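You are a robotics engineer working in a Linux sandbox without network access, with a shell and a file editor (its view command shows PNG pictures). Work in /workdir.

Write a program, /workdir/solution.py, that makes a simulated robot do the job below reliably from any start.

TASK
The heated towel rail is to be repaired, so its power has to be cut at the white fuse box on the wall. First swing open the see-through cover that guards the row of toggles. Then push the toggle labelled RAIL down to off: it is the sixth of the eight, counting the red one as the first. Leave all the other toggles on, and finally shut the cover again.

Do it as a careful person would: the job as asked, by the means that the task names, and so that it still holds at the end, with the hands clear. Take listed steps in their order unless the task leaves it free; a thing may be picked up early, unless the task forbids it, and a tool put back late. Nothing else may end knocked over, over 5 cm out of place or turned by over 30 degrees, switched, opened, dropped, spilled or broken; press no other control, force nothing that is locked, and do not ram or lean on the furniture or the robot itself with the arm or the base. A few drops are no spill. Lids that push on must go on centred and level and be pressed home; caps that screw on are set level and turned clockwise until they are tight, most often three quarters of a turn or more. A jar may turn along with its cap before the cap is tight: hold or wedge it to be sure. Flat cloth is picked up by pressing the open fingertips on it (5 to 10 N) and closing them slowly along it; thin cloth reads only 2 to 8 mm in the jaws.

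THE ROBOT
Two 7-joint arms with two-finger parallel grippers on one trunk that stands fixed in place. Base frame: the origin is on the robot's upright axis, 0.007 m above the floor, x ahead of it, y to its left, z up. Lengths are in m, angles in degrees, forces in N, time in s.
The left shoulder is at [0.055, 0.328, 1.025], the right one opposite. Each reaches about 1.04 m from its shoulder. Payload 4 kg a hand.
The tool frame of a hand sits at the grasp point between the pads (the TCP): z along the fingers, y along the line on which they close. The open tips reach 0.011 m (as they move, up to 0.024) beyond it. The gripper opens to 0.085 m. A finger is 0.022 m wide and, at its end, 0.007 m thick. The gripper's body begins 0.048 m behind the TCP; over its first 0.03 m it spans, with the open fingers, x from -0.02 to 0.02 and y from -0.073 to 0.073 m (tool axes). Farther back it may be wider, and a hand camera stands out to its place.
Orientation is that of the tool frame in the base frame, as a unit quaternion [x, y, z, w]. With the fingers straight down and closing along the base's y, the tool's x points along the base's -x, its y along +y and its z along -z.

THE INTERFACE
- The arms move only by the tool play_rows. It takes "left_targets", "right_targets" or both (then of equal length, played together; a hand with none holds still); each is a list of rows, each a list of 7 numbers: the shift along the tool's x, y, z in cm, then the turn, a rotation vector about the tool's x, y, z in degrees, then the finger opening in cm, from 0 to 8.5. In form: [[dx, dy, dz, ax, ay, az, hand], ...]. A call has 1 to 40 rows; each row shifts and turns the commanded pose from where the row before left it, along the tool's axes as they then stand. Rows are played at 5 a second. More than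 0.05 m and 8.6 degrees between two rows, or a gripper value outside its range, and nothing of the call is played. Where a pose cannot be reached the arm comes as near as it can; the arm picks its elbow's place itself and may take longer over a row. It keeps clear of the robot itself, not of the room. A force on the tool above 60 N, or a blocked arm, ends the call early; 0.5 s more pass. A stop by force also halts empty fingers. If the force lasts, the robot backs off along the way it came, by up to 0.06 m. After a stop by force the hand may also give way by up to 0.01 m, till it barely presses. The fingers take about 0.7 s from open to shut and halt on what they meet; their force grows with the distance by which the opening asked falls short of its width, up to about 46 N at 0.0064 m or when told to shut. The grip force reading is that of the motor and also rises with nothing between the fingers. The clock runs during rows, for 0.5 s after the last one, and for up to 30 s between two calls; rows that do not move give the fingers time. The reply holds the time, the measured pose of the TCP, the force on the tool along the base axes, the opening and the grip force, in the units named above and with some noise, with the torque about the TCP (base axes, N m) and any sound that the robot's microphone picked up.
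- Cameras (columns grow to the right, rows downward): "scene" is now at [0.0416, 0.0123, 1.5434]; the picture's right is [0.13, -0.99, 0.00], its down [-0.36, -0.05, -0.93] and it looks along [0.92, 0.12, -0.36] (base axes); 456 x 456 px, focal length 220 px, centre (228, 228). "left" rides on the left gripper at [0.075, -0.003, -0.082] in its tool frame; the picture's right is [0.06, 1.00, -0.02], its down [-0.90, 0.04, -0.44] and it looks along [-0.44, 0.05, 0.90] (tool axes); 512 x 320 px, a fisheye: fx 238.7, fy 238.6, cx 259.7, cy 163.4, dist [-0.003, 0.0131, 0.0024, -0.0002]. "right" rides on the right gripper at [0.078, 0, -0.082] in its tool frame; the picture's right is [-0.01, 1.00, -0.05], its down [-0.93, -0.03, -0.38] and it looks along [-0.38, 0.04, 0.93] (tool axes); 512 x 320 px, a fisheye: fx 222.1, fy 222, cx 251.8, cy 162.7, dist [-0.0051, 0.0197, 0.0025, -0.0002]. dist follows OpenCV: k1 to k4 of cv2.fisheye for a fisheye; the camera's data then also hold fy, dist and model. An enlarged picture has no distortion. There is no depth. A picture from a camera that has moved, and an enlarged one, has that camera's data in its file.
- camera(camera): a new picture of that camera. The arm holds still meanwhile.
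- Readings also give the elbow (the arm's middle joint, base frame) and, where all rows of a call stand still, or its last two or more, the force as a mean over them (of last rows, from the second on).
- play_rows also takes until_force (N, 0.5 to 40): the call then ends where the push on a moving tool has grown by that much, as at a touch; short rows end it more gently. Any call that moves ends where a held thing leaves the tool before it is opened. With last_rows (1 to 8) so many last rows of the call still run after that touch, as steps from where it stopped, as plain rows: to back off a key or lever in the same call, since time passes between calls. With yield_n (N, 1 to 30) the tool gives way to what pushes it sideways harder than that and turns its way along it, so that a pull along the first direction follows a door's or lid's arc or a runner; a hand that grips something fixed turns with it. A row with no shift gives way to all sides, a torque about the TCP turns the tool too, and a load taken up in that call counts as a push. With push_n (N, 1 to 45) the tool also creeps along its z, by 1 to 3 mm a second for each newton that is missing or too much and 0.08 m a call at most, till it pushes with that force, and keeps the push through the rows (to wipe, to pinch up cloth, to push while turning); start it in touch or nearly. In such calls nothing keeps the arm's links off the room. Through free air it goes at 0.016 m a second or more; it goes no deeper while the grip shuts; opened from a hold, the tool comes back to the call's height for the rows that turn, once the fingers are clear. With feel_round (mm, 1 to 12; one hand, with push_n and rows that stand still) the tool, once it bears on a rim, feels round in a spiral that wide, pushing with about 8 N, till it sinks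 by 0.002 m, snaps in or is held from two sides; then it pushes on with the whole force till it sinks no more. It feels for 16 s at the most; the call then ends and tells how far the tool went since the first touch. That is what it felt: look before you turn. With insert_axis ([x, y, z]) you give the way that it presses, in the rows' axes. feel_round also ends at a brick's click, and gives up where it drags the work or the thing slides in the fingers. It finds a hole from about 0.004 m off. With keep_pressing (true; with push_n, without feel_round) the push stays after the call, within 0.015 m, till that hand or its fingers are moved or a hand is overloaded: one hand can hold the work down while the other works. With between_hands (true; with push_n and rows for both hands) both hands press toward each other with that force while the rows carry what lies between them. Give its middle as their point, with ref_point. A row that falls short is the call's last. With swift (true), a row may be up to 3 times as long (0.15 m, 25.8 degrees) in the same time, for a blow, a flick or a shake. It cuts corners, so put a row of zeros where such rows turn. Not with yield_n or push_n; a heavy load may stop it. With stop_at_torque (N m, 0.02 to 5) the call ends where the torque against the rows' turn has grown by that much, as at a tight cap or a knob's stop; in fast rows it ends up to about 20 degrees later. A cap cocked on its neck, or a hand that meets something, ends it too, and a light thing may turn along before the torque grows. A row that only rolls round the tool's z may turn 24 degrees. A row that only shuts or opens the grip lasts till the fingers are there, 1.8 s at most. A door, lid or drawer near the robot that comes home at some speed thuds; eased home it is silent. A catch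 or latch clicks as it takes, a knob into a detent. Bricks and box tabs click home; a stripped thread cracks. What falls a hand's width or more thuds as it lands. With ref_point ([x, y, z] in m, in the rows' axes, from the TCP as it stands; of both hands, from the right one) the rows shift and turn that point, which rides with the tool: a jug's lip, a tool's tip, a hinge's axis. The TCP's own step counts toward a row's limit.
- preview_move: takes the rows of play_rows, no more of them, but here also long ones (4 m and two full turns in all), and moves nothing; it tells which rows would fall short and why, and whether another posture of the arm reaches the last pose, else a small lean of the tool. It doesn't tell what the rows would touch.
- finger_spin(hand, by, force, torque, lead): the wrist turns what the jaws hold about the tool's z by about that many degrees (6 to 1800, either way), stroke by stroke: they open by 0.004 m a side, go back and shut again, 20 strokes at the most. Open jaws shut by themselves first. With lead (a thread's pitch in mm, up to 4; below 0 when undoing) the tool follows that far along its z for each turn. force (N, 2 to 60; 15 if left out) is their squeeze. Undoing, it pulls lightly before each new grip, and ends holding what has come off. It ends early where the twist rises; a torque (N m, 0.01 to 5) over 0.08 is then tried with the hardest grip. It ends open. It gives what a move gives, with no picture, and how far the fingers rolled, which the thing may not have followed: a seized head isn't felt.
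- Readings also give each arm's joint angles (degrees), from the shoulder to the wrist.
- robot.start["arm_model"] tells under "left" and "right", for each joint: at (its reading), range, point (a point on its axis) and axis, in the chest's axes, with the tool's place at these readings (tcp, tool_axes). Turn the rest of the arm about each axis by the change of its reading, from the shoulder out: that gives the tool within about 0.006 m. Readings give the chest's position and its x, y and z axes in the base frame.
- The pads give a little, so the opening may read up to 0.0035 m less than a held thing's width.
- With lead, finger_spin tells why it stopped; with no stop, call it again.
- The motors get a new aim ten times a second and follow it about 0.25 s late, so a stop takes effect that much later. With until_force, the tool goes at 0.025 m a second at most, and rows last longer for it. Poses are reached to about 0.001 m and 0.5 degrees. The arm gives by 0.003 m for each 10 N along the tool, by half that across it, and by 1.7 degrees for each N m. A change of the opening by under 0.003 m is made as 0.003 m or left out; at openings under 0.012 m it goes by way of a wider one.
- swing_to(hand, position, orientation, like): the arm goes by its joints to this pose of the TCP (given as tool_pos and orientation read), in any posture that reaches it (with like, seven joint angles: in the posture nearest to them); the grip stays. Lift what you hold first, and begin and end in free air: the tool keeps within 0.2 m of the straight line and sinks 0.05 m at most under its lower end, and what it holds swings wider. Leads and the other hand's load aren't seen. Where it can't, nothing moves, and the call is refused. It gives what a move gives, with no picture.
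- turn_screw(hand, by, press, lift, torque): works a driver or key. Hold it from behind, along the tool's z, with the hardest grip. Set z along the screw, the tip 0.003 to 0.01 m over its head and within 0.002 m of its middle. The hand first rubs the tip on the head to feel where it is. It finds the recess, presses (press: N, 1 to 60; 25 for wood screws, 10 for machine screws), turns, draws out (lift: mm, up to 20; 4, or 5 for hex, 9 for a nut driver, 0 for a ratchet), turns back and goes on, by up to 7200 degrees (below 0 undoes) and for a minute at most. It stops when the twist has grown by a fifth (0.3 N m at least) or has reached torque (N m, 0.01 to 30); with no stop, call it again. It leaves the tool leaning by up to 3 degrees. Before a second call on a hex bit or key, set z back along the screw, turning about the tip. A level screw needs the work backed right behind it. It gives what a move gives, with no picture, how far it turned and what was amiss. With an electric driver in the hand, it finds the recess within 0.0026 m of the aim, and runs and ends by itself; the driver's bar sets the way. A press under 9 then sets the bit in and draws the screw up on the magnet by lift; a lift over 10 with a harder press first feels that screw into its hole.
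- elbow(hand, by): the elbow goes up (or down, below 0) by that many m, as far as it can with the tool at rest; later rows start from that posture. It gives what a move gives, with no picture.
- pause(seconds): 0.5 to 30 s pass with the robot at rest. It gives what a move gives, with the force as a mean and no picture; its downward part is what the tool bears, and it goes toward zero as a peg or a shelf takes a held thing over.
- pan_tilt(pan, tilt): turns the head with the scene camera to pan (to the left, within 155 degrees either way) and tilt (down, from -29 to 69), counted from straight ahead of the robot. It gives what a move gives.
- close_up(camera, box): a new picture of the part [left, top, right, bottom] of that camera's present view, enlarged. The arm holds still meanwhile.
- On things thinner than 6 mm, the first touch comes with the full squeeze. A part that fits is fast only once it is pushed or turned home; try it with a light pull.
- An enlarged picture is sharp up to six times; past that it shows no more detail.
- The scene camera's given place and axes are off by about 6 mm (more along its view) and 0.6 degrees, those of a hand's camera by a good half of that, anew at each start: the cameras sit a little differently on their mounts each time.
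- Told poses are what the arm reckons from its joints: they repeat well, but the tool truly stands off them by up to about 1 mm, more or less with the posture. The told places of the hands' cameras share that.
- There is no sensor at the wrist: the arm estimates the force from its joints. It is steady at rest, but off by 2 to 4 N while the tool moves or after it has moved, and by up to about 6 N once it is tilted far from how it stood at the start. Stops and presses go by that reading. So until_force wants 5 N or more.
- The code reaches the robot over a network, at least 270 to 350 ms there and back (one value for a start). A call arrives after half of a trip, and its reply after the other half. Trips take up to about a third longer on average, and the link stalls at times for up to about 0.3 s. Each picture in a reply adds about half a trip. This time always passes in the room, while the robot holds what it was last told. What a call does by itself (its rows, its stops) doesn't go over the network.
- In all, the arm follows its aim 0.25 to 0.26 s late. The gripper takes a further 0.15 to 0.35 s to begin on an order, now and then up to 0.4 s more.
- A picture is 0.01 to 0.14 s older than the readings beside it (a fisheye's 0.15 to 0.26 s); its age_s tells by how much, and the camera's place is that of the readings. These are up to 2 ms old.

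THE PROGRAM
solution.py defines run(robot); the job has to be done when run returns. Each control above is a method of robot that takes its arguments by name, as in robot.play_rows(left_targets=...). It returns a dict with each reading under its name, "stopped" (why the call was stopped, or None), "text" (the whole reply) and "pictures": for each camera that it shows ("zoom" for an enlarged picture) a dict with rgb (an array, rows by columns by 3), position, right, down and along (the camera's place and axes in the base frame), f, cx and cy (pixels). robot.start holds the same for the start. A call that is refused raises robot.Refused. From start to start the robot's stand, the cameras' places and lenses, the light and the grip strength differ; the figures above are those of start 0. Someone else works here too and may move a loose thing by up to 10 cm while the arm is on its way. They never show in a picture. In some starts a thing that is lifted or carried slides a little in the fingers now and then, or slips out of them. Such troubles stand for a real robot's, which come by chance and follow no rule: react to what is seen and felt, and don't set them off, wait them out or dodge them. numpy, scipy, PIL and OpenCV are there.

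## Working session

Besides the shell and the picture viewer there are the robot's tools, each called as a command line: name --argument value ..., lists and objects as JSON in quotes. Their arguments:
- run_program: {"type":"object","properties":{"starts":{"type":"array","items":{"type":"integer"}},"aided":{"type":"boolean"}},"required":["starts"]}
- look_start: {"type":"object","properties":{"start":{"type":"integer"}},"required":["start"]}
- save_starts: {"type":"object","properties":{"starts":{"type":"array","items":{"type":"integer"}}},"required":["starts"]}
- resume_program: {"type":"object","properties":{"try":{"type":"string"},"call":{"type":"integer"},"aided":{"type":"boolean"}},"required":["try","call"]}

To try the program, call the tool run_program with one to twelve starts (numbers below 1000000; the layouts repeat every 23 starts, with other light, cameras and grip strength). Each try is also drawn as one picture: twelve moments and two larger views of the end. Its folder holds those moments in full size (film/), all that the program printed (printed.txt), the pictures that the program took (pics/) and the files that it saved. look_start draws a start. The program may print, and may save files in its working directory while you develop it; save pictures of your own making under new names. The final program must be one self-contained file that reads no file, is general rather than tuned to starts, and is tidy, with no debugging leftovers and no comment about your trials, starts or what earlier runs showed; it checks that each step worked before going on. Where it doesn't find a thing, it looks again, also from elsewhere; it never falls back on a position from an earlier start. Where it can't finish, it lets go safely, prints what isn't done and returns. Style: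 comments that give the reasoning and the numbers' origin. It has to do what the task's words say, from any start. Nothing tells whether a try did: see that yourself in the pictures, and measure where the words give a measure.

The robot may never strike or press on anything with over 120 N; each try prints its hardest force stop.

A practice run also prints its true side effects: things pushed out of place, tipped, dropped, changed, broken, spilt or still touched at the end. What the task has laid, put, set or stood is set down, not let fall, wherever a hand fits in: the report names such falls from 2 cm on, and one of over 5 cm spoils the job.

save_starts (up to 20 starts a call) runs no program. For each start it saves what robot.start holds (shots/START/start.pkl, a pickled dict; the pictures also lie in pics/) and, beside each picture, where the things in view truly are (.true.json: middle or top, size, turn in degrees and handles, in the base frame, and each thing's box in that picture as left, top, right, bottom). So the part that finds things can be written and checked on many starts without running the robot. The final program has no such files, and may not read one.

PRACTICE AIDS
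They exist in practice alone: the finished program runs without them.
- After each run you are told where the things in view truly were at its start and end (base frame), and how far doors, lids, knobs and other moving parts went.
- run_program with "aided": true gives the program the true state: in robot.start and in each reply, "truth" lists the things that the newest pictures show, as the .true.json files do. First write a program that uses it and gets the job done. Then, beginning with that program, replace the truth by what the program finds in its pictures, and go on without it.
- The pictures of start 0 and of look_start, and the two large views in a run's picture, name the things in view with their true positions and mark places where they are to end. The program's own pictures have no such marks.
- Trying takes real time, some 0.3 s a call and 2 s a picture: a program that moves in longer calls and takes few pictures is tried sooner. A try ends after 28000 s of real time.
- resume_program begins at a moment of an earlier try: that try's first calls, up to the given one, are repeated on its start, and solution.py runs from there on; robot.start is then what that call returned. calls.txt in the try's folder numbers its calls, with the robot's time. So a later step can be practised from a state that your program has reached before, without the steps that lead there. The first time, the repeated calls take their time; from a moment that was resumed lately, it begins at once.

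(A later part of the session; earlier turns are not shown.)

run_program --starts '[2013,2037,2015,2085,2017,2041,2088,2089,2021,2045,2046]'

```text
start 2013: the program ran to its end; ended at 205 s after 106 calls; force stops 0; side effects: none; picture: runs/047_start2013/film.png
truly, at the start (base frame, m): fuse box cover middle [0.879, 0.005, 1.509], turned to 0.0 degrees (shut 0.0, open 110.0); key safe door middle [0.557, -0.311, 1.402], turned to 0.0 degrees (shut 0.0, open 110.0); wind-up torch switch middle [0.594, -0.212, 0.857], slid to 0.0 (shut 0.0, open 0.015); torch crank middle [0.662, -0.279, 0.868], turned to -0.0 degrees (shut 0.0, open 360.0); shoe dryer timer middle [0.515, -0.135, 0.816], turned to 0.0 degrees (shut 0.0, open 180.0); wind-up torch middle [0.628, -0.246, 0.829], turned -135.0 degrees; key safe middle wheel middle [0.555, -0.307, 1.539], turned to 0.0 degrees (shut 0.0, open 324.0)
truly, at the end (base frame, m): fuse box cover middle [0.879, 0.005, 1.509], turned to 0.0 degrees (shut 0.0, open 110.0); towel rail breaker middle [0.838, -0.055, 1.483], slid to -0.0 (shut 0.0, open 0.015); key safe door middle [0.557, -0.311, 1.402], turned to 0.0 degrees (shut 0.0, open 110.0); torch crank middle [0.662, -0.279, 0.868], turned to -0.0 degrees (shut 0.0, open 360.0); shoe dryer timer middle [0.515, -0.135, 0.816], turned to 0.0 degrees (shut 0.0, open 180.0); wind-up torch middle [0.628, -0.246, 0.829], turned -135.0 degrees; key safe middle wheel middle [0.555, -0.307, 1.539], turned to 0.0 degrees (shut 0.0, open 324.0)
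truly, parts that move: fuse box cover turns from 0 (shut) to 110 (open) degrees: 0 at the start, 0 to 92.6 on the way, 0 at the end; key safe door turns from 0 (shut) to 110 (open) degrees: 0 at the start, 0 to 0 on the way, 0 at the end; wind-up torch switch slides from 0 (shut) to 15 (open) mm: 0 at the start, 0 to 0 on the way, 0 at the end; torch crank turns from 0 (shut) to 360 (open) degrees: -0 at the start, -0 to -0 on the way, -0 at the end; shoe dryer timer turns from 0 (shut) to 180 (open) degrees: 0 at the start, 0 to 0 on the way, 0 at the end; key safe middle wheel turns from 0 (shut) to 324 (open) degrees: 0 at the start, 0 to 0 on the way, 0 at the end; towel rail breaker slides from 0 (shut) to 15 (open) mm: 14.8 at the start, -0 to 14.8 on the way, -0 at the end; store sockets breaker slides from 0 (shut) to 15 (open) mm: 14.8 at the start, 14.8 to 14.8 on the way, 14.8 at the end
Done: RAIL is off and the cover is shut.

start 2037: the program ran to its end; ended at 228 s after 124 calls; force stops 0; side effects: none; picture: runs/047_start2037/film.png
truly, at the start (base frame, m): fuse box cover middle [0.859, -0.086, 1.358], turned to 15.3 degrees (shut 0.0, open 110.0); key safe door middle [0.572, -0.384, 1.263], turned to 0.0 degrees (shut 0.0, open 110.0); key safe middle wheel middle [0.571, -0.38, 1.385], turned to 0.0 degrees (shut 0.0, open 324.0); key safe left wheel middle [0.622, -0.338, 1.385], turned to 0.0 degrees (shut 0.0, open 324.0); shoe dryer timer middle [0.552, -0.223, 0.738], turned to 0.0 degrees (shut 0.0, open 180.0)
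truly, at the end (base frame, m): fuse box cover middle [0.888, -0.133, 1.358], turned to -0.0 degrees (shut 0.0, open 110.0); towel rail breaker middle [0.847, -0.182, 1.335], slid to -0.0 (shut 0.0, open 0.013); key safe door middle [0.572, -0.384, 1.263], turned to 0.0 degrees (shut 0.0, open 110.0); key safe middle wheel middle [0.571, -0.38, 1.385], turned to 0.0 degrees (shut 0.0, open 324.0); key safe left wheel middle [0.622, -0.338, 1.385], turned to 0.0 degrees (shut 0.0, open 324.0); shoe dryer timer middle [0.552, -0.223, 0.738], turned to 0.0 degrees (shut 0.0, open 180.0)
truly, parts that move: fuse box cover turns from 0 (shut) to 110 (open) degrees: 15.3 at the start, 0 to 95.1 on the way, -0 at the end; key safe door turns from 0 (shut) to 110 (open) degrees: 0 at the start, 0 to 0 on the way, 0 at the end; key safe middle wheel turns from 0 (shut) to 324 (open) degrees: 0 at the start, 0 to 0 on the way, 0 at the end; key safe left wheel turns from 0 (shut) to 324 (open) degrees: 0 at the start, 0 to 0 on the way, 0 at the end; shoe dryer timer turns from 0 (shut) to 180 (open) degrees: 0 at the start, 0 to 0 on the way, 0 at the end; towel rail breaker slides from 0 (shut) to 13 (open) mm: 13.2 at the start, -0 to 13.2 on the way, -0 at the end; laundry breaker slides from 0 (shut) to 13 (open) mm: 13.2 at the start, 13.2 to 13.2 on the way, 13.2 at the end; bench sockets breaker slides from 0 (shut) to 13 (open) mm: 13.2 at the start, 13.2 to 13.2 on the way, 13.2 at the end
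Done: RAIL is off and the cover is shut.

start 2015: the program ran to its end; ended at 349 s after 188 calls; force stops 0; side effects: none; picture: runs/047_start2015/film.png
truly, at the start (base frame, m): fuse box cover middle [0.953, -0.153, 1.482], turned to 0.0 degrees (shut 0.0, open 110.0); key safe door middle [0.632, -0.455, 1.378], turned to 0.0 degrees (shut 0.0, open 110.0); shoe dryer timer middle [0.596, -0.282, 0.807], turned to 0.0 degrees (shut 0.0, open 180.0); wind-up torch switch middle [0.67, -0.359, 0.846], slid to 0.0 (shut 0.0, open 0.014)
truly, at the end (base frame, m): fuse box cover middle [0.953, -0.153, 1.482], turned to 0.0 degrees (shut 0.0, open 110.0); towel rail breaker middle [0.912, -0.211, 1.457], slid to -0.0 (shut 0.0, open 0.014); key safe door middle [0.632, -0.455, 1.378], turned to 0.0 degrees (shut 0.0, open 110.0); shoe dryer timer middle [0.596, -0.282, 0.807], turned to 0.0 degrees (shut 0.0, open 180.0); wind-up torch switch middle [0.67, -0.359, 0.846], slid to 0.0 (shut 0.0, open 0.014); wind-up torch middle [0.703, -0.393, 0.819], turned -136.0 degrees; torch crank middle [0.736, -0.426, 0.857], turned to 0.0 degrees (shut 0.0, open 360.0)
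truly, parts that move: fuse box cover turns from 0 (shut) to 110 (open) degrees: 0 at the start, 0 to 95.5 on the way, 0 at the end; key safe door turns from 0 (shut) to 110 (open) degrees: 0 at the start, 0 to 0 on the way, 0 at the end; shoe dryer timer turns from 0 (shut) to 180 (open) degrees: 0 at the start, 0 to 0 on the way, 0 at the end; wind-up torch switch slides from 0 (shut) to 14 (open) mm: 0 at the start, 0 to 0 on the way, 0 at the end; towel rail breaker slides from 0 (shut) to 14 (open) mm: 14.4 at the start, -0 to 14.4 on the way, -0 at the end; laundry breaker slides from 0 (shut) to 14 (open) mm: 14.4 at the start, 14.4 to 14.4 on the way, 14.4 at the end; bench sockets breaker slides from 0 (shut) to 14 (open) mm: 14.4 at the start, 14.4 to 14.4 on the way, 14.4 at the end; store sockets breaker slides from 0 (shut) to 14 (open) mm: 14.4 at the start, 14.4 to 14.4 on the way, 14.4 at the end
Done: RAIL is off and the cover is shut.

start 2085: the program ran to its end; ended at 215 s after 116 calls; force stops 0; side effects: none; picture: runs/047_start2085/film.png
truly, at the start (base frame, m): fuse box cover middle [0.801, 0.098, 1.371], turned to 17.4 degrees (shut 0.0, open 110.0); key safe door middle [0.583, -0.259, 1.276], turned to 0.0 degrees (shut 0.0, open 110.0); key safe right wheel middle [0.539, -0.307, 1.398], turned to 0.0 degrees (shut 0.0, open 324.0); key safe middle wheel middle [0.581, -0.255, 1.398], turned to 0.0 degrees (shut 0.0, open 324.0); key safe left wheel middle [0.623, -0.203, 1.398], turned to 0.0 degrees (shut 0.0, open 324.0)
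truly, at the end (base frame, m): fuse box cover middle [0.843, 0.052, 1.371], turned to -0.0 degrees (shut 0.0, open 110.0); towel rail breaker middle [0.813, -0.005, 1.348], slid to -0.0 (shut 0.0, open 0.013); key safe door middle [0.583, -0.259, 1.276], turned to 0.0 degrees (shut 0.0, open 110.0); key safe right wheel middle [0.539, -0.307, 1.398], turned to 0.0 degrees (shut 0.0, open 324.0); key safe middle wheel middle [0.581, -0.255, 1.398], turned to 0.0 degrees (shut 0.0, open 324.0); key safe left wheel middle [0.623, -0.203, 1.398], turned to 0.0 degrees (shut 0.0, open 324.0)
truly, parts that move: fuse box cover turns from 0 (shut) to 110 (open) degrees: 17.4 at the start, -0 to 94.1 on the way, -0 at the end; key safe door turns from 0 (shut) to 110 (open) degrees: 0 at the start, 0 to 0 on the way, 0 at the end; key safe right wheel turns from 0 (shut) to 324 (open) degrees: 0 at the start, 0 to 0 on the way, 0 at the end; key safe middle wheel turns from 0 (shut) to 324 (open) degrees: 0 at the start, 0 to 0 on the way, 0 at the end; key safe left wheel turns from 0 (shut) to 324 (open) degrees: 0 at the start, 0 to 0 on the way, 0 at the end; towel rail breaker slides from 0 (shut) to 13 (open) mm: 13.3 at the start, -0 to 13.3 on the way, -0 at the end; laundry breaker slides from 0 (shut) to 13 (open) mm: 13.3 at the start, 13.3 to 13.3 on the way, 13.3 at the end; bench sockets breaker slides from 0 (shut) to 13 (open) mm: 13.3 at the start, 13.3 to 13.3 on the way, 13.3 at the end
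Done: RAIL is off and the cover is shut.

start 2017: the program ran to its end; ended at 222 s after 123 calls; force stops 0; side effects: none; picture: runs/047_start2017/film.png
truly, at the start (base frame, m): fuse box cover middle [0.601, 0.711, 1.542], turned to 0.0 degrees (shut 0.0, open 110.0); shoe dryer timer middle [0.472, 0.339, 0.841], turned to 0.0 degrees (shut 0.0, open 180.0); wind-up torch switch middle [0.583, 0.35, 0.883], slid to 0.0 (shut 0.0, open 0.015); wind-up torch middle [0.632, 0.354, 0.854], turned -85.0 degrees; torch crank middle [0.68, 0.359, 0.894], turned to -0.0 degrees (shut 0.0, open 360.0); key safe door middle [0.636, 0.256, 1.434], turned to 0.0 degrees (shut 0.0, open 110.0)
truly, at the end (base frame, m): fuse box cover middle [0.601, 0.711, 1.542], turned to 0.0 degrees (shut 0.0, open 110.0); towel rail breaker middle [0.621, 0.641, 1.515], slid to -0.0 (shut 0.0, open 0.015); shoe dryer timer middle [0.472, 0.339, 0.841], turned to 0.0 degrees (shut 0.0, open 180.0); wind-up torch switch middle [0.583, 0.35, 0.883], slid to 0.0 (shut 0.0, open 0.015); wind-up torch middle [0.632, 0.354, 0.854], turned -85.0 degrees; torch crank middle [0.68, 0.359, 0.894], turned to -0.0 degrees (shut 0.0, open 360.0); key safe door middle [0.636, 0.256, 1.434], turned to 0.0 degrees (shut 0.0, open 110.0)
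truly, parts that move: fuse box cover turns from 0 (shut) to 110 (open) degrees: 0 at the start, 0 to 89.4 on the way, 0 at the end; shoe dryer timer turns from 0 (shut) to 180 (open) degrees: 0 at the start, 0 to 0 on the way, 0 at the end; wind-up torch switch slides from 0 (shut) to 15 (open) mm: 0 at the start, 0 to 0 on the way, 0 at the end; torch crank turns from 0 (shut) to 360 (open) degrees: -0 at the start, -0 to -0 on the way, -0 at the end; key safe door turns from 0 (shut) to 110 (open) degrees: 0 at the start, 0 to 0 on the way, 0 at the end; towel rail breaker slides from 0 (shut) to 15 (open) mm: 14.9 at the start, -0 to 14.9 on the way, -0 at the end; boiler breaker slides from 0 (shut) to 15 (open) mm: 14.9 at the start, 14.9 to 14.9 on the way, 14.9 at the end; store sockets breaker slides from 0 (shut) to 15 (open) mm: 14.9 at the start, 14.9 to 14.9 on the way, 14.9 at the end
Done: RAIL is off and the cover is shut.

start 2041: the program ran to its end; ended at 207 s after 112 calls; force stops 0; side effects: none; picture: runs/047_start2041/film.png
truly, at the start (base frame, m): fuse box cover middle [0.661, 0.671, 1.52], turned to 0.0 degrees (shut 0.0, open 110.0); boiler filling tap middle [0.649, -0.478, 1.071], turned to -0.0 degrees (shut 0.0, open 90.0); shoe dryer timer middle [0.507, 0.31, 0.821], turned to 0.0 degrees (shut 0.0, open 180.0); wind-up torch switch middle [0.617, 0.313, 0.862], slid to 0.0 (shut 0.0, open 0.015); wind-up torch middle [0.666, 0.314, 0.834], turned -89.0 degrees; key safe door middle [0.663, 0.216, 1.412], turned to 0.0 degrees (shut 0.0, open 110.0); torch crank middle [0.714, 0.315, 0.874], turned to -0.0 degrees (shut 0.0, open 360.0)
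truly, at the end (base frame, m): fuse box cover middle [0.661, 0.671, 1.52], turned to 0.0 degrees (shut 0.0, open 110.0); towel rail breaker middle [0.676, 0.599, 1.493], slid to -0.0 (shut 0.0, open 0.015); boiler filling tap middle [0.649, -0.478, 1.071], turned to -0.0 degrees (shut 0.0, open 90.0); shoe dryer timer middle [0.507, 0.31, 0.821], turned to 0.0 degrees (shut 0.0, open 180.0); wind-up torch switch middle [0.617, 0.313, 0.862], slid to 0.0 (shut 0.0, open 0.015); wind-up torch middle [0.666, 0.314, 0.834], turned -89.0 degrees; key safe door middle [0.663, 0.216, 1.412], turned to 0.0 degrees (shut 0.0, open 110.0); torch crank middle [0.714, 0.315, 0.874], turned to -0.0 degrees (shut 0.0, open 360.0)
truly, parts that move: fuse box cover turns from 0 (shut) to 110 (open) degrees: 0 at the start, 0 to 92 on the way, 0 at the end; boiler filling tap turns from 0 (shut) to 90 (open) degrees: -0 at the start, -0 to -0 on the way, -0 at the end; shoe dryer timer turns from 0 (shut) to 180 (open) degrees: 0 at the start, 0 to 0 on the way, 0 at the end; wind-up torch switch slides from 0 (shut) to 15 (open) mm: 0 at the start, 0 to 0 on the way, 0 at the end; key safe door turns from 0 (shut) to 110 (open) degrees: 0 at the start, 0 to 0 on the way, 0 at the end; torch crank turns from 0 (shut) to 360 (open) degrees: -0 at the start, -0 to -0 on the way, -0 at the end; towel rail breaker slides from 0 (shut) to 15 (open) mm: 14.9 at the start, -0 to 14.9 on the way, -0 at the end; boiler breaker slides from 0 (shut) to 15 (open) mm: 14.9 at the start, 14.9 to 14.9 on the way, 14.9 at the end
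Done: RAIL is off and the cover is shut.

start 2088: the program ran to its end; ended at 256 s after 129 calls; force stops 0; side effects: none; picture: runs/047_start2088/film.png
truly, at the start (base frame, m): fuse box cover middle [0.763, -0.159, 1.353], turned to 16.4 degrees (shut 0.0, open 110.0); key safe door middle [0.517, -0.492, 1.258], turned to 0.0 degrees (shut 0.0, open 110.0); shoe dryer timer middle [0.477, -0.335, 0.734], turned to 0.0 degrees (shut 0.0, open 180.0); torch crank middle [0.611, -0.462, 0.781], turned to 0.0 degrees (shut 0.0, open 360.0); wind-up torch middle [0.58, -0.433, 0.745], turned -133.0 degrees
truly, at the end (base frame, m): fuse box cover middle [0.799, -0.205, 1.353], turned to -0.0 degrees (shut 0.0, open 110.0); towel rail breaker middle [0.764, -0.259, 1.329], slid to -0.0 (shut 0.0, open 0.013); key safe door middle [0.517, -0.492, 1.258], turned to 0.0 degrees (shut 0.0, open 110.0); key safe middle wheel middle [0.515, -0.488, 1.379], turned to 0.0 degrees (shut 0.0, open 324.0); key safe left wheel middle [0.561, -0.44, 1.379], turned to 0.0 degrees (shut 0.0, open 324.0); boiler breaker middle [0.702, -0.325, 1.342], slid to 0.0132 (shut 0.0, open 0.013); shoe dryer timer middle [0.477, -0.335, 0.734], turned to 0.0 degrees (shut 0.0, open 180.0); store sockets breaker middle [0.733, -0.292, 1.342], slid to 0.0132 (shut 0.0, open 0.013); torch crank middle [0.611, -0.462, 0.781], turned to 0.0 degrees (shut 0.0, open 360.0); wind-up torch middle [0.58, -0.433, 0.745], turned -133.0 degrees
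truly, parts that move: fuse box cover turns from 0 (shut) to 110 (open) degrees: 16.4 at the start, -0 to 95 on the way, -0 at the end; key safe door turns from 0 (shut) to 110 (open) degrees: 0 at the start, 0 to 0 on the way, 0 at the end; shoe dryer timer turns from 0 (shut) to 180 (open) degrees: 0 at the start, 0 to 0 on the way, 0 at the end; torch crank turns from 0 (shut) to 360 (open) degrees: 0 at the start, 0 to 0 on the way, 0 at the end; towel rail breaker slides from 0 (shut) to 13 (open) mm: 13.2 at the start, -0 to 13.2 on the way, -0 at the end; boiler breaker slides from 0 (shut) to 13 (open) mm: 13.2 at the start, 13.2 to 13.2 on the way, 13.2 at the end; wind-up torch switch slides from 0 (shut) to 13 (open) mm: 0 at the start, 0 to 0 on the way, 0 at the end; store sockets breaker slides from 0 (shut) to 13 (open) mm: 13.2 at the start, 13.2 to 13.2 on the way, 13.2 at the end
Done: RAIL is off and the cover is shut.

start 2089: the program ran to its end; ended at 361 s after 198 calls; force stops 0; side effects: none; picture: runs/047_start2089/film.png
truly, at the start (base frame, m): fuse box cover middle [0.944, -0.136, 1.482], turned to 0.0 degrees (shut 0.0, open 110.0); key safe door middle [0.604, -0.413, 1.378], turned to 0.0 degrees (shut 0.0, open 110.0); wind-up torch switch middle [0.648, -0.32, 0.848], slid to 0.0 (shut 0.0, open 0.014); shoe dryer timer middle [0.58, -0.238, 0.808], turned to 0.0 degrees (shut 0.0, open 180.0); torch crank middle [0.709, -0.391, 0.859], turned to 0.0 degrees (shut 0.0, open 360.0); wind-up torch middle [0.679, -0.356, 0.82], turned -140.0 degrees; key safe right wheel middle [0.547, -0.455, 1.511], turned to 0.0 degrees (shut 0.0, open 324.0)
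truly, at the end (base frame, m): fuse box cover middle [0.944, -0.136, 1.482], turned to -0.0 degrees (shut 0.0, open 110.0); towel rail breaker middle [0.899, -0.19, 1.456], slid to -0.0 (shut 0.0, open 0.014); key safe door middle [0.604, -0.413, 1.378], turned to 0.0 degrees (shut 0.0, open 110.0); shoe dryer timer middle [0.58, -0.238, 0.808], turned to 0.0 degrees (shut 0.0, open 180.0); wind-up torch switch middle [0.648, -0.32, 0.848], slid to 0.0 (shut 0.0, open 0.014); wind-up torch middle [0.679, -0.356, 0.82], turned -140.0 degrees; torch crank middle [0.709, -0.391, 0.859], turned to 0.0 degrees (shut 0.0, open 360.0)
truly, parts that move: fuse box cover turns from 0 (shut) to 110 (open) degrees: 0 at the start, 0 to 90.6 on the way, -0 at the end; key safe door turns from 0 (shut) to 110 (open) degrees: 0 at the start, 0 to 0 on the way, 0 at the end; wind-up torch switch slides from 0 (shut) to 14 (open) mm: 0 at the start, 0 to 0 on the way, 0 at the end; shoe dryer timer turns from 0 (shut) to 180 (open) degrees: 0 at the start, 0 to 0 on the way, 0 at the end; torch crank turns from 0 (shut) to 360 (open) degrees: 0 at the start, 0 to 0 on the way, 0 at the end; key safe right wheel turns from 0 (shut) to 324 (open) degrees: 0 at the start, 0 to 0 on the way, 0 at the end; towel rail breaker slides from 0 (shut) to 14 (open) mm: 14.4 at the start, -0 to 14.4 on the way, -0 at the end; laundry breaker slides from 0 (shut) to 14 (open) mm: 14.4 at the start, 14.4 to 14.4 on the way, 14.4 at the end
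Done: RAIL is off and the cover is shut.

start 2021: the program ran to its end; ended at 252 s after 135 calls; force stops 0; side effects: none; picture: runs/047_start2021/film.png
truly, at the start (base frame, m): fuse box cover middle [0.835, 0.085, 1.475], turned to 15.1 degrees (shut 0.0, open 110.0); key safe door middle [0.576, -0.283, 1.371], turned to 0.0 degrees (shut 0.0, open 110.0); wind-up torch switch middle [0.607, -0.184, 0.838], slid to 0.0 (shut 0.0, open 0.014); key safe right wheel middle [0.526, -0.333, 1.504], turned to 0.0 degrees (shut 0.0, open 324.0); torch crank middle [0.677, -0.247, 0.849], turned to -0.0 degrees (shut 0.0, open 360.0); shoe dryer timer middle [0.527, -0.113, 0.798], turned to 0.0 degrees (shut 0.0, open 180.0); key safe middle wheel middle [0.574, -0.279, 1.504], turned to 0.0 degrees (shut 0.0, open 324.0); wind-up torch middle [0.642, -0.216, 0.81], turned -132.0 degrees
truly, at the end (base frame, m): fuse box cover middle [0.874, 0.041, 1.475], turned to -0.0 degrees (shut 0.0, open 110.0); towel rail breaker middle [0.838, -0.019, 1.449], slid to -0.0 (shut 0.0, open 0.014); key safe door middle [0.576, -0.283, 1.371], turned to 0.0 degrees (shut 0.0, open 110.0); key safe right wheel middle [0.526, -0.333, 1.504], turned to 0.0 degrees (shut 0.0, open 324.0); torch crank middle [0.677, -0.247, 0.849], turned to -0.0 degrees (shut 0.0, open 360.0); shoe dryer timer middle [0.527, -0.113, 0.798], turned to 0.0 degrees (shut 0.0, open 180.0); key safe middle wheel middle [0.574, -0.279, 1.504], turned to 0.0 degrees (shut 0.0, open 324.0); wind-up torch middle [0.642, -0.216, 0.81], turned -132.0 degrees
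truly, parts that move: fuse box cover turns from 0 (shut) to 110 (open) degrees: 15.1 at the start, -0 to 94.5 on the way, -0 at the end; key safe door turns from 0 (shut) to 110 (open) degrees: 0 at the start, 0 to 0 on the way, 0 at the end; wind-up torch switch slides from 0 (shut) to 14 (open) mm: 0 at the start, 0 to 0 on the way, 0 at the end; key safe right wheel turns from 0 (shut) to 324 (open) degrees: 0 at the start, 0 to 0 on the way, 0 at the end; torch crank turns from 0 (shut) to 360 (open) degrees: -0 at the start, -0 to -0 on the way, -0 at the end; shoe dryer timer turns from 0 (shut) to 180 (open) degrees: 0 at the start, 0 to 0 on the way, 0 at the end; key safe middle wheel turns from 0 (shut) to 324 (open) degrees: 0 at the start, 0 to 0 on the way, 0 at the end; laundry breaker slides from 0 (shut) to 14 (open) mm: 14.4 at the start, 14.4 to 14.4 on the way, 14.4 at the end
Done: RAIL is off and the cover is shut.

start 2045: the program ran to its end; ended at 302 s after 172 calls; force stops 0; side effects: none; picture: runs/047_start2045/film.png
truly, at the start (base frame, m): fuse box cover middle [0.92, -0.113, 1.497], turned to 10.0 degrees (shut 0.0, open 110.0); key safe door middle [0.596, -0.422, 1.392], turned to 0.0 degrees (shut 0.0, open 110.0); shoe dryer timer middle [0.573, -0.246, 0.816], turned to 0.0 degrees (shut 0.0, open 180.0); wind-up torch switch middle [0.642, -0.329, 0.856], slid to 0.0 (shut 0.0, open 0.015); wind-up torch middle [0.673, -0.366, 0.828], turned -140.0 degrees; torch crank middle [0.703, -0.402, 0.867], turned to -0.0 degrees (shut 0.0, open 360.0); key safe right wheel middle [0.539, -0.464, 1.526], turned to 0.0 degrees (shut 0.0, open 324.0)
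truly, at the end (base frame, m): fuse box cover middle [0.942, -0.145, 1.497], turned to -0.0 degrees (shut 0.0, open 110.0); towel rail breaker middle [0.897, -0.2, 1.471], slid to -0.0 (shut 0.0, open 0.015); key safe door middle [0.596, -0.422, 1.392], turned to 0.0 degrees (shut 0.0, open 110.0); shoe dryer timer middle [0.573, -0.246, 0.816], turned to 0.0 degrees (shut 0.0, open 180.0); wind-up torch switch middle [0.642, -0.329, 0.856], slid to 0.0 (shut 0.0, open 0.015); wind-up torch middle [0.673, -0.366, 0.828], turned -140.0 degrees; torch crank middle [0.703, -0.402, 0.867], turned to -0.0 degrees (shut 0.0, open 360.0)
truly, parts that move: fuse box cover turns from 0 (shut) to 110 (open) degrees: 10 at the start, -0 to 90.2 on the way, -0 at the end; key safe door turns from 0 (shut) to 110 (open) degrees: 0 at the start, 0 to 0 on the way, 0 at the end; shoe dryer timer turns from 0 (shut) to 180 (open) degrees: 0 at the start, 0 to 0 on the way, 0 at the end; wind-up torch switch slides from 0 (shut) to 15 (open) mm: 0 at the start, 0 to 0 on the way, 0 at the end; torch crank turns from 0 (shut) to 360 (open) degrees: -0 at the start, -0 to -0 on the way, -0 at the end; key safe right wheel turns from 0 (shut) to 324 (open) degrees: 0 at the start, 0 to 0 on the way, 0 at the end; towel rail breaker slides from 0 (shut) to 15 (open) mm: 14.5 at the start, -0 to 14.5 on the way, -0 at the end; laundry breaker slides from 0 (shut) to 15 (open) mm: 14.5 at the start, 14.5 to 14.5 on the way, 14.5 at the end
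Done: RAIL is off and the cover is shut.

start 2046: the program ran to its end; ended at 202 s after 107 calls; force stops 0; side effects: none; picture: runs/047_start2046/film.png
truly, at the start (base frame, m): fuse box cover middle [0.826, 0.095, 1.499], turned to 16.8 degrees (shut 0.0, open 110.0); key safe door middle [0.567, -0.283, 1.393], turned to 0.0 degrees (shut 0.0, open 110.0); wind-up torch switch middle [0.599, -0.183, 0.855], slid to 0.0 (shut 0.0, open 0.015); torch crank middle [0.67, -0.246, 0.866], turned to 0.0 degrees (shut 0.0, open 360.0); shoe dryer timer middle [0.517, -0.111, 0.814], turned to 0.0 degrees (shut 0.0, open 180.0); wind-up torch middle [0.635, -0.215, 0.827], turned -132.0 degrees; key safe middle wheel middle [0.565, -0.279, 1.528], turned to 0.0 degrees (shut 0.0, open 324.0)
truly, at the end (base frame, m): fuse box cover middle [0.869, 0.045, 1.499], turned to -0.0 degrees (shut 0.0, open 110.0); towel rail breaker middle [0.832, -0.016, 1.473], slid to -0.0 (shut 0.0, open 0.015); key safe door middle [0.567, -0.283, 1.393], turned to 0.0 degrees (shut 0.0, open 110.0); torch crank middle [0.67, -0.246, 0.866], turned to 0.0 degrees (shut 0.0, open 360.0); shoe dryer timer middle [0.517, -0.111, 0.814], turned to 0.0 degrees (shut 0.0, open 180.0); wind-up torch middle [0.635, -0.215, 0.827], turned -132.0 degrees; key safe middle wheel middle [0.565, -0.279, 1.528], turned to 0.0 degrees (shut 0.0, open 324.0)
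truly, parts that move: fuse box cover turns from 0 (shut) to 110 (open) degrees: 16.8 at the start, 0 to 94.6 on the way, -0 at the end; key safe door turns from 0 (shut) to 110 (open) degrees: 0 at the start, 0 to 0 on the way, 0 at the end; wind-up torch switch slides from 0 (shut) to 15 (open) mm: 0 at the start, 0 to 0 on the way, 0 at the end; torch crank turns from 0 (shut) to 360 (open) degrees: 0 at the start, 0 to 0 on the way, 0 at the end; shoe dryer timer turns from 0 (shut) to 180 (open) degrees: 0 at the start, 0 to 0 on the way, 0 at the end; key safe middle wheel turns from 0 (shut) to 324 (open) degrees: 0 at the start, 0 to 0 on the way, 0 at the end; towel rail breaker slides from 0 (shut) to 15 (open) mm: 14.6 at the start, -0 to 14.6 on the way, -0 at the end; laundry breaker slides from 0 (shut) to 15 (open) mm: 14.6 at the start, 14.6 to 14.6 on the way, 14.6 at the end
Done: RAIL is off and the cover is shut.
```

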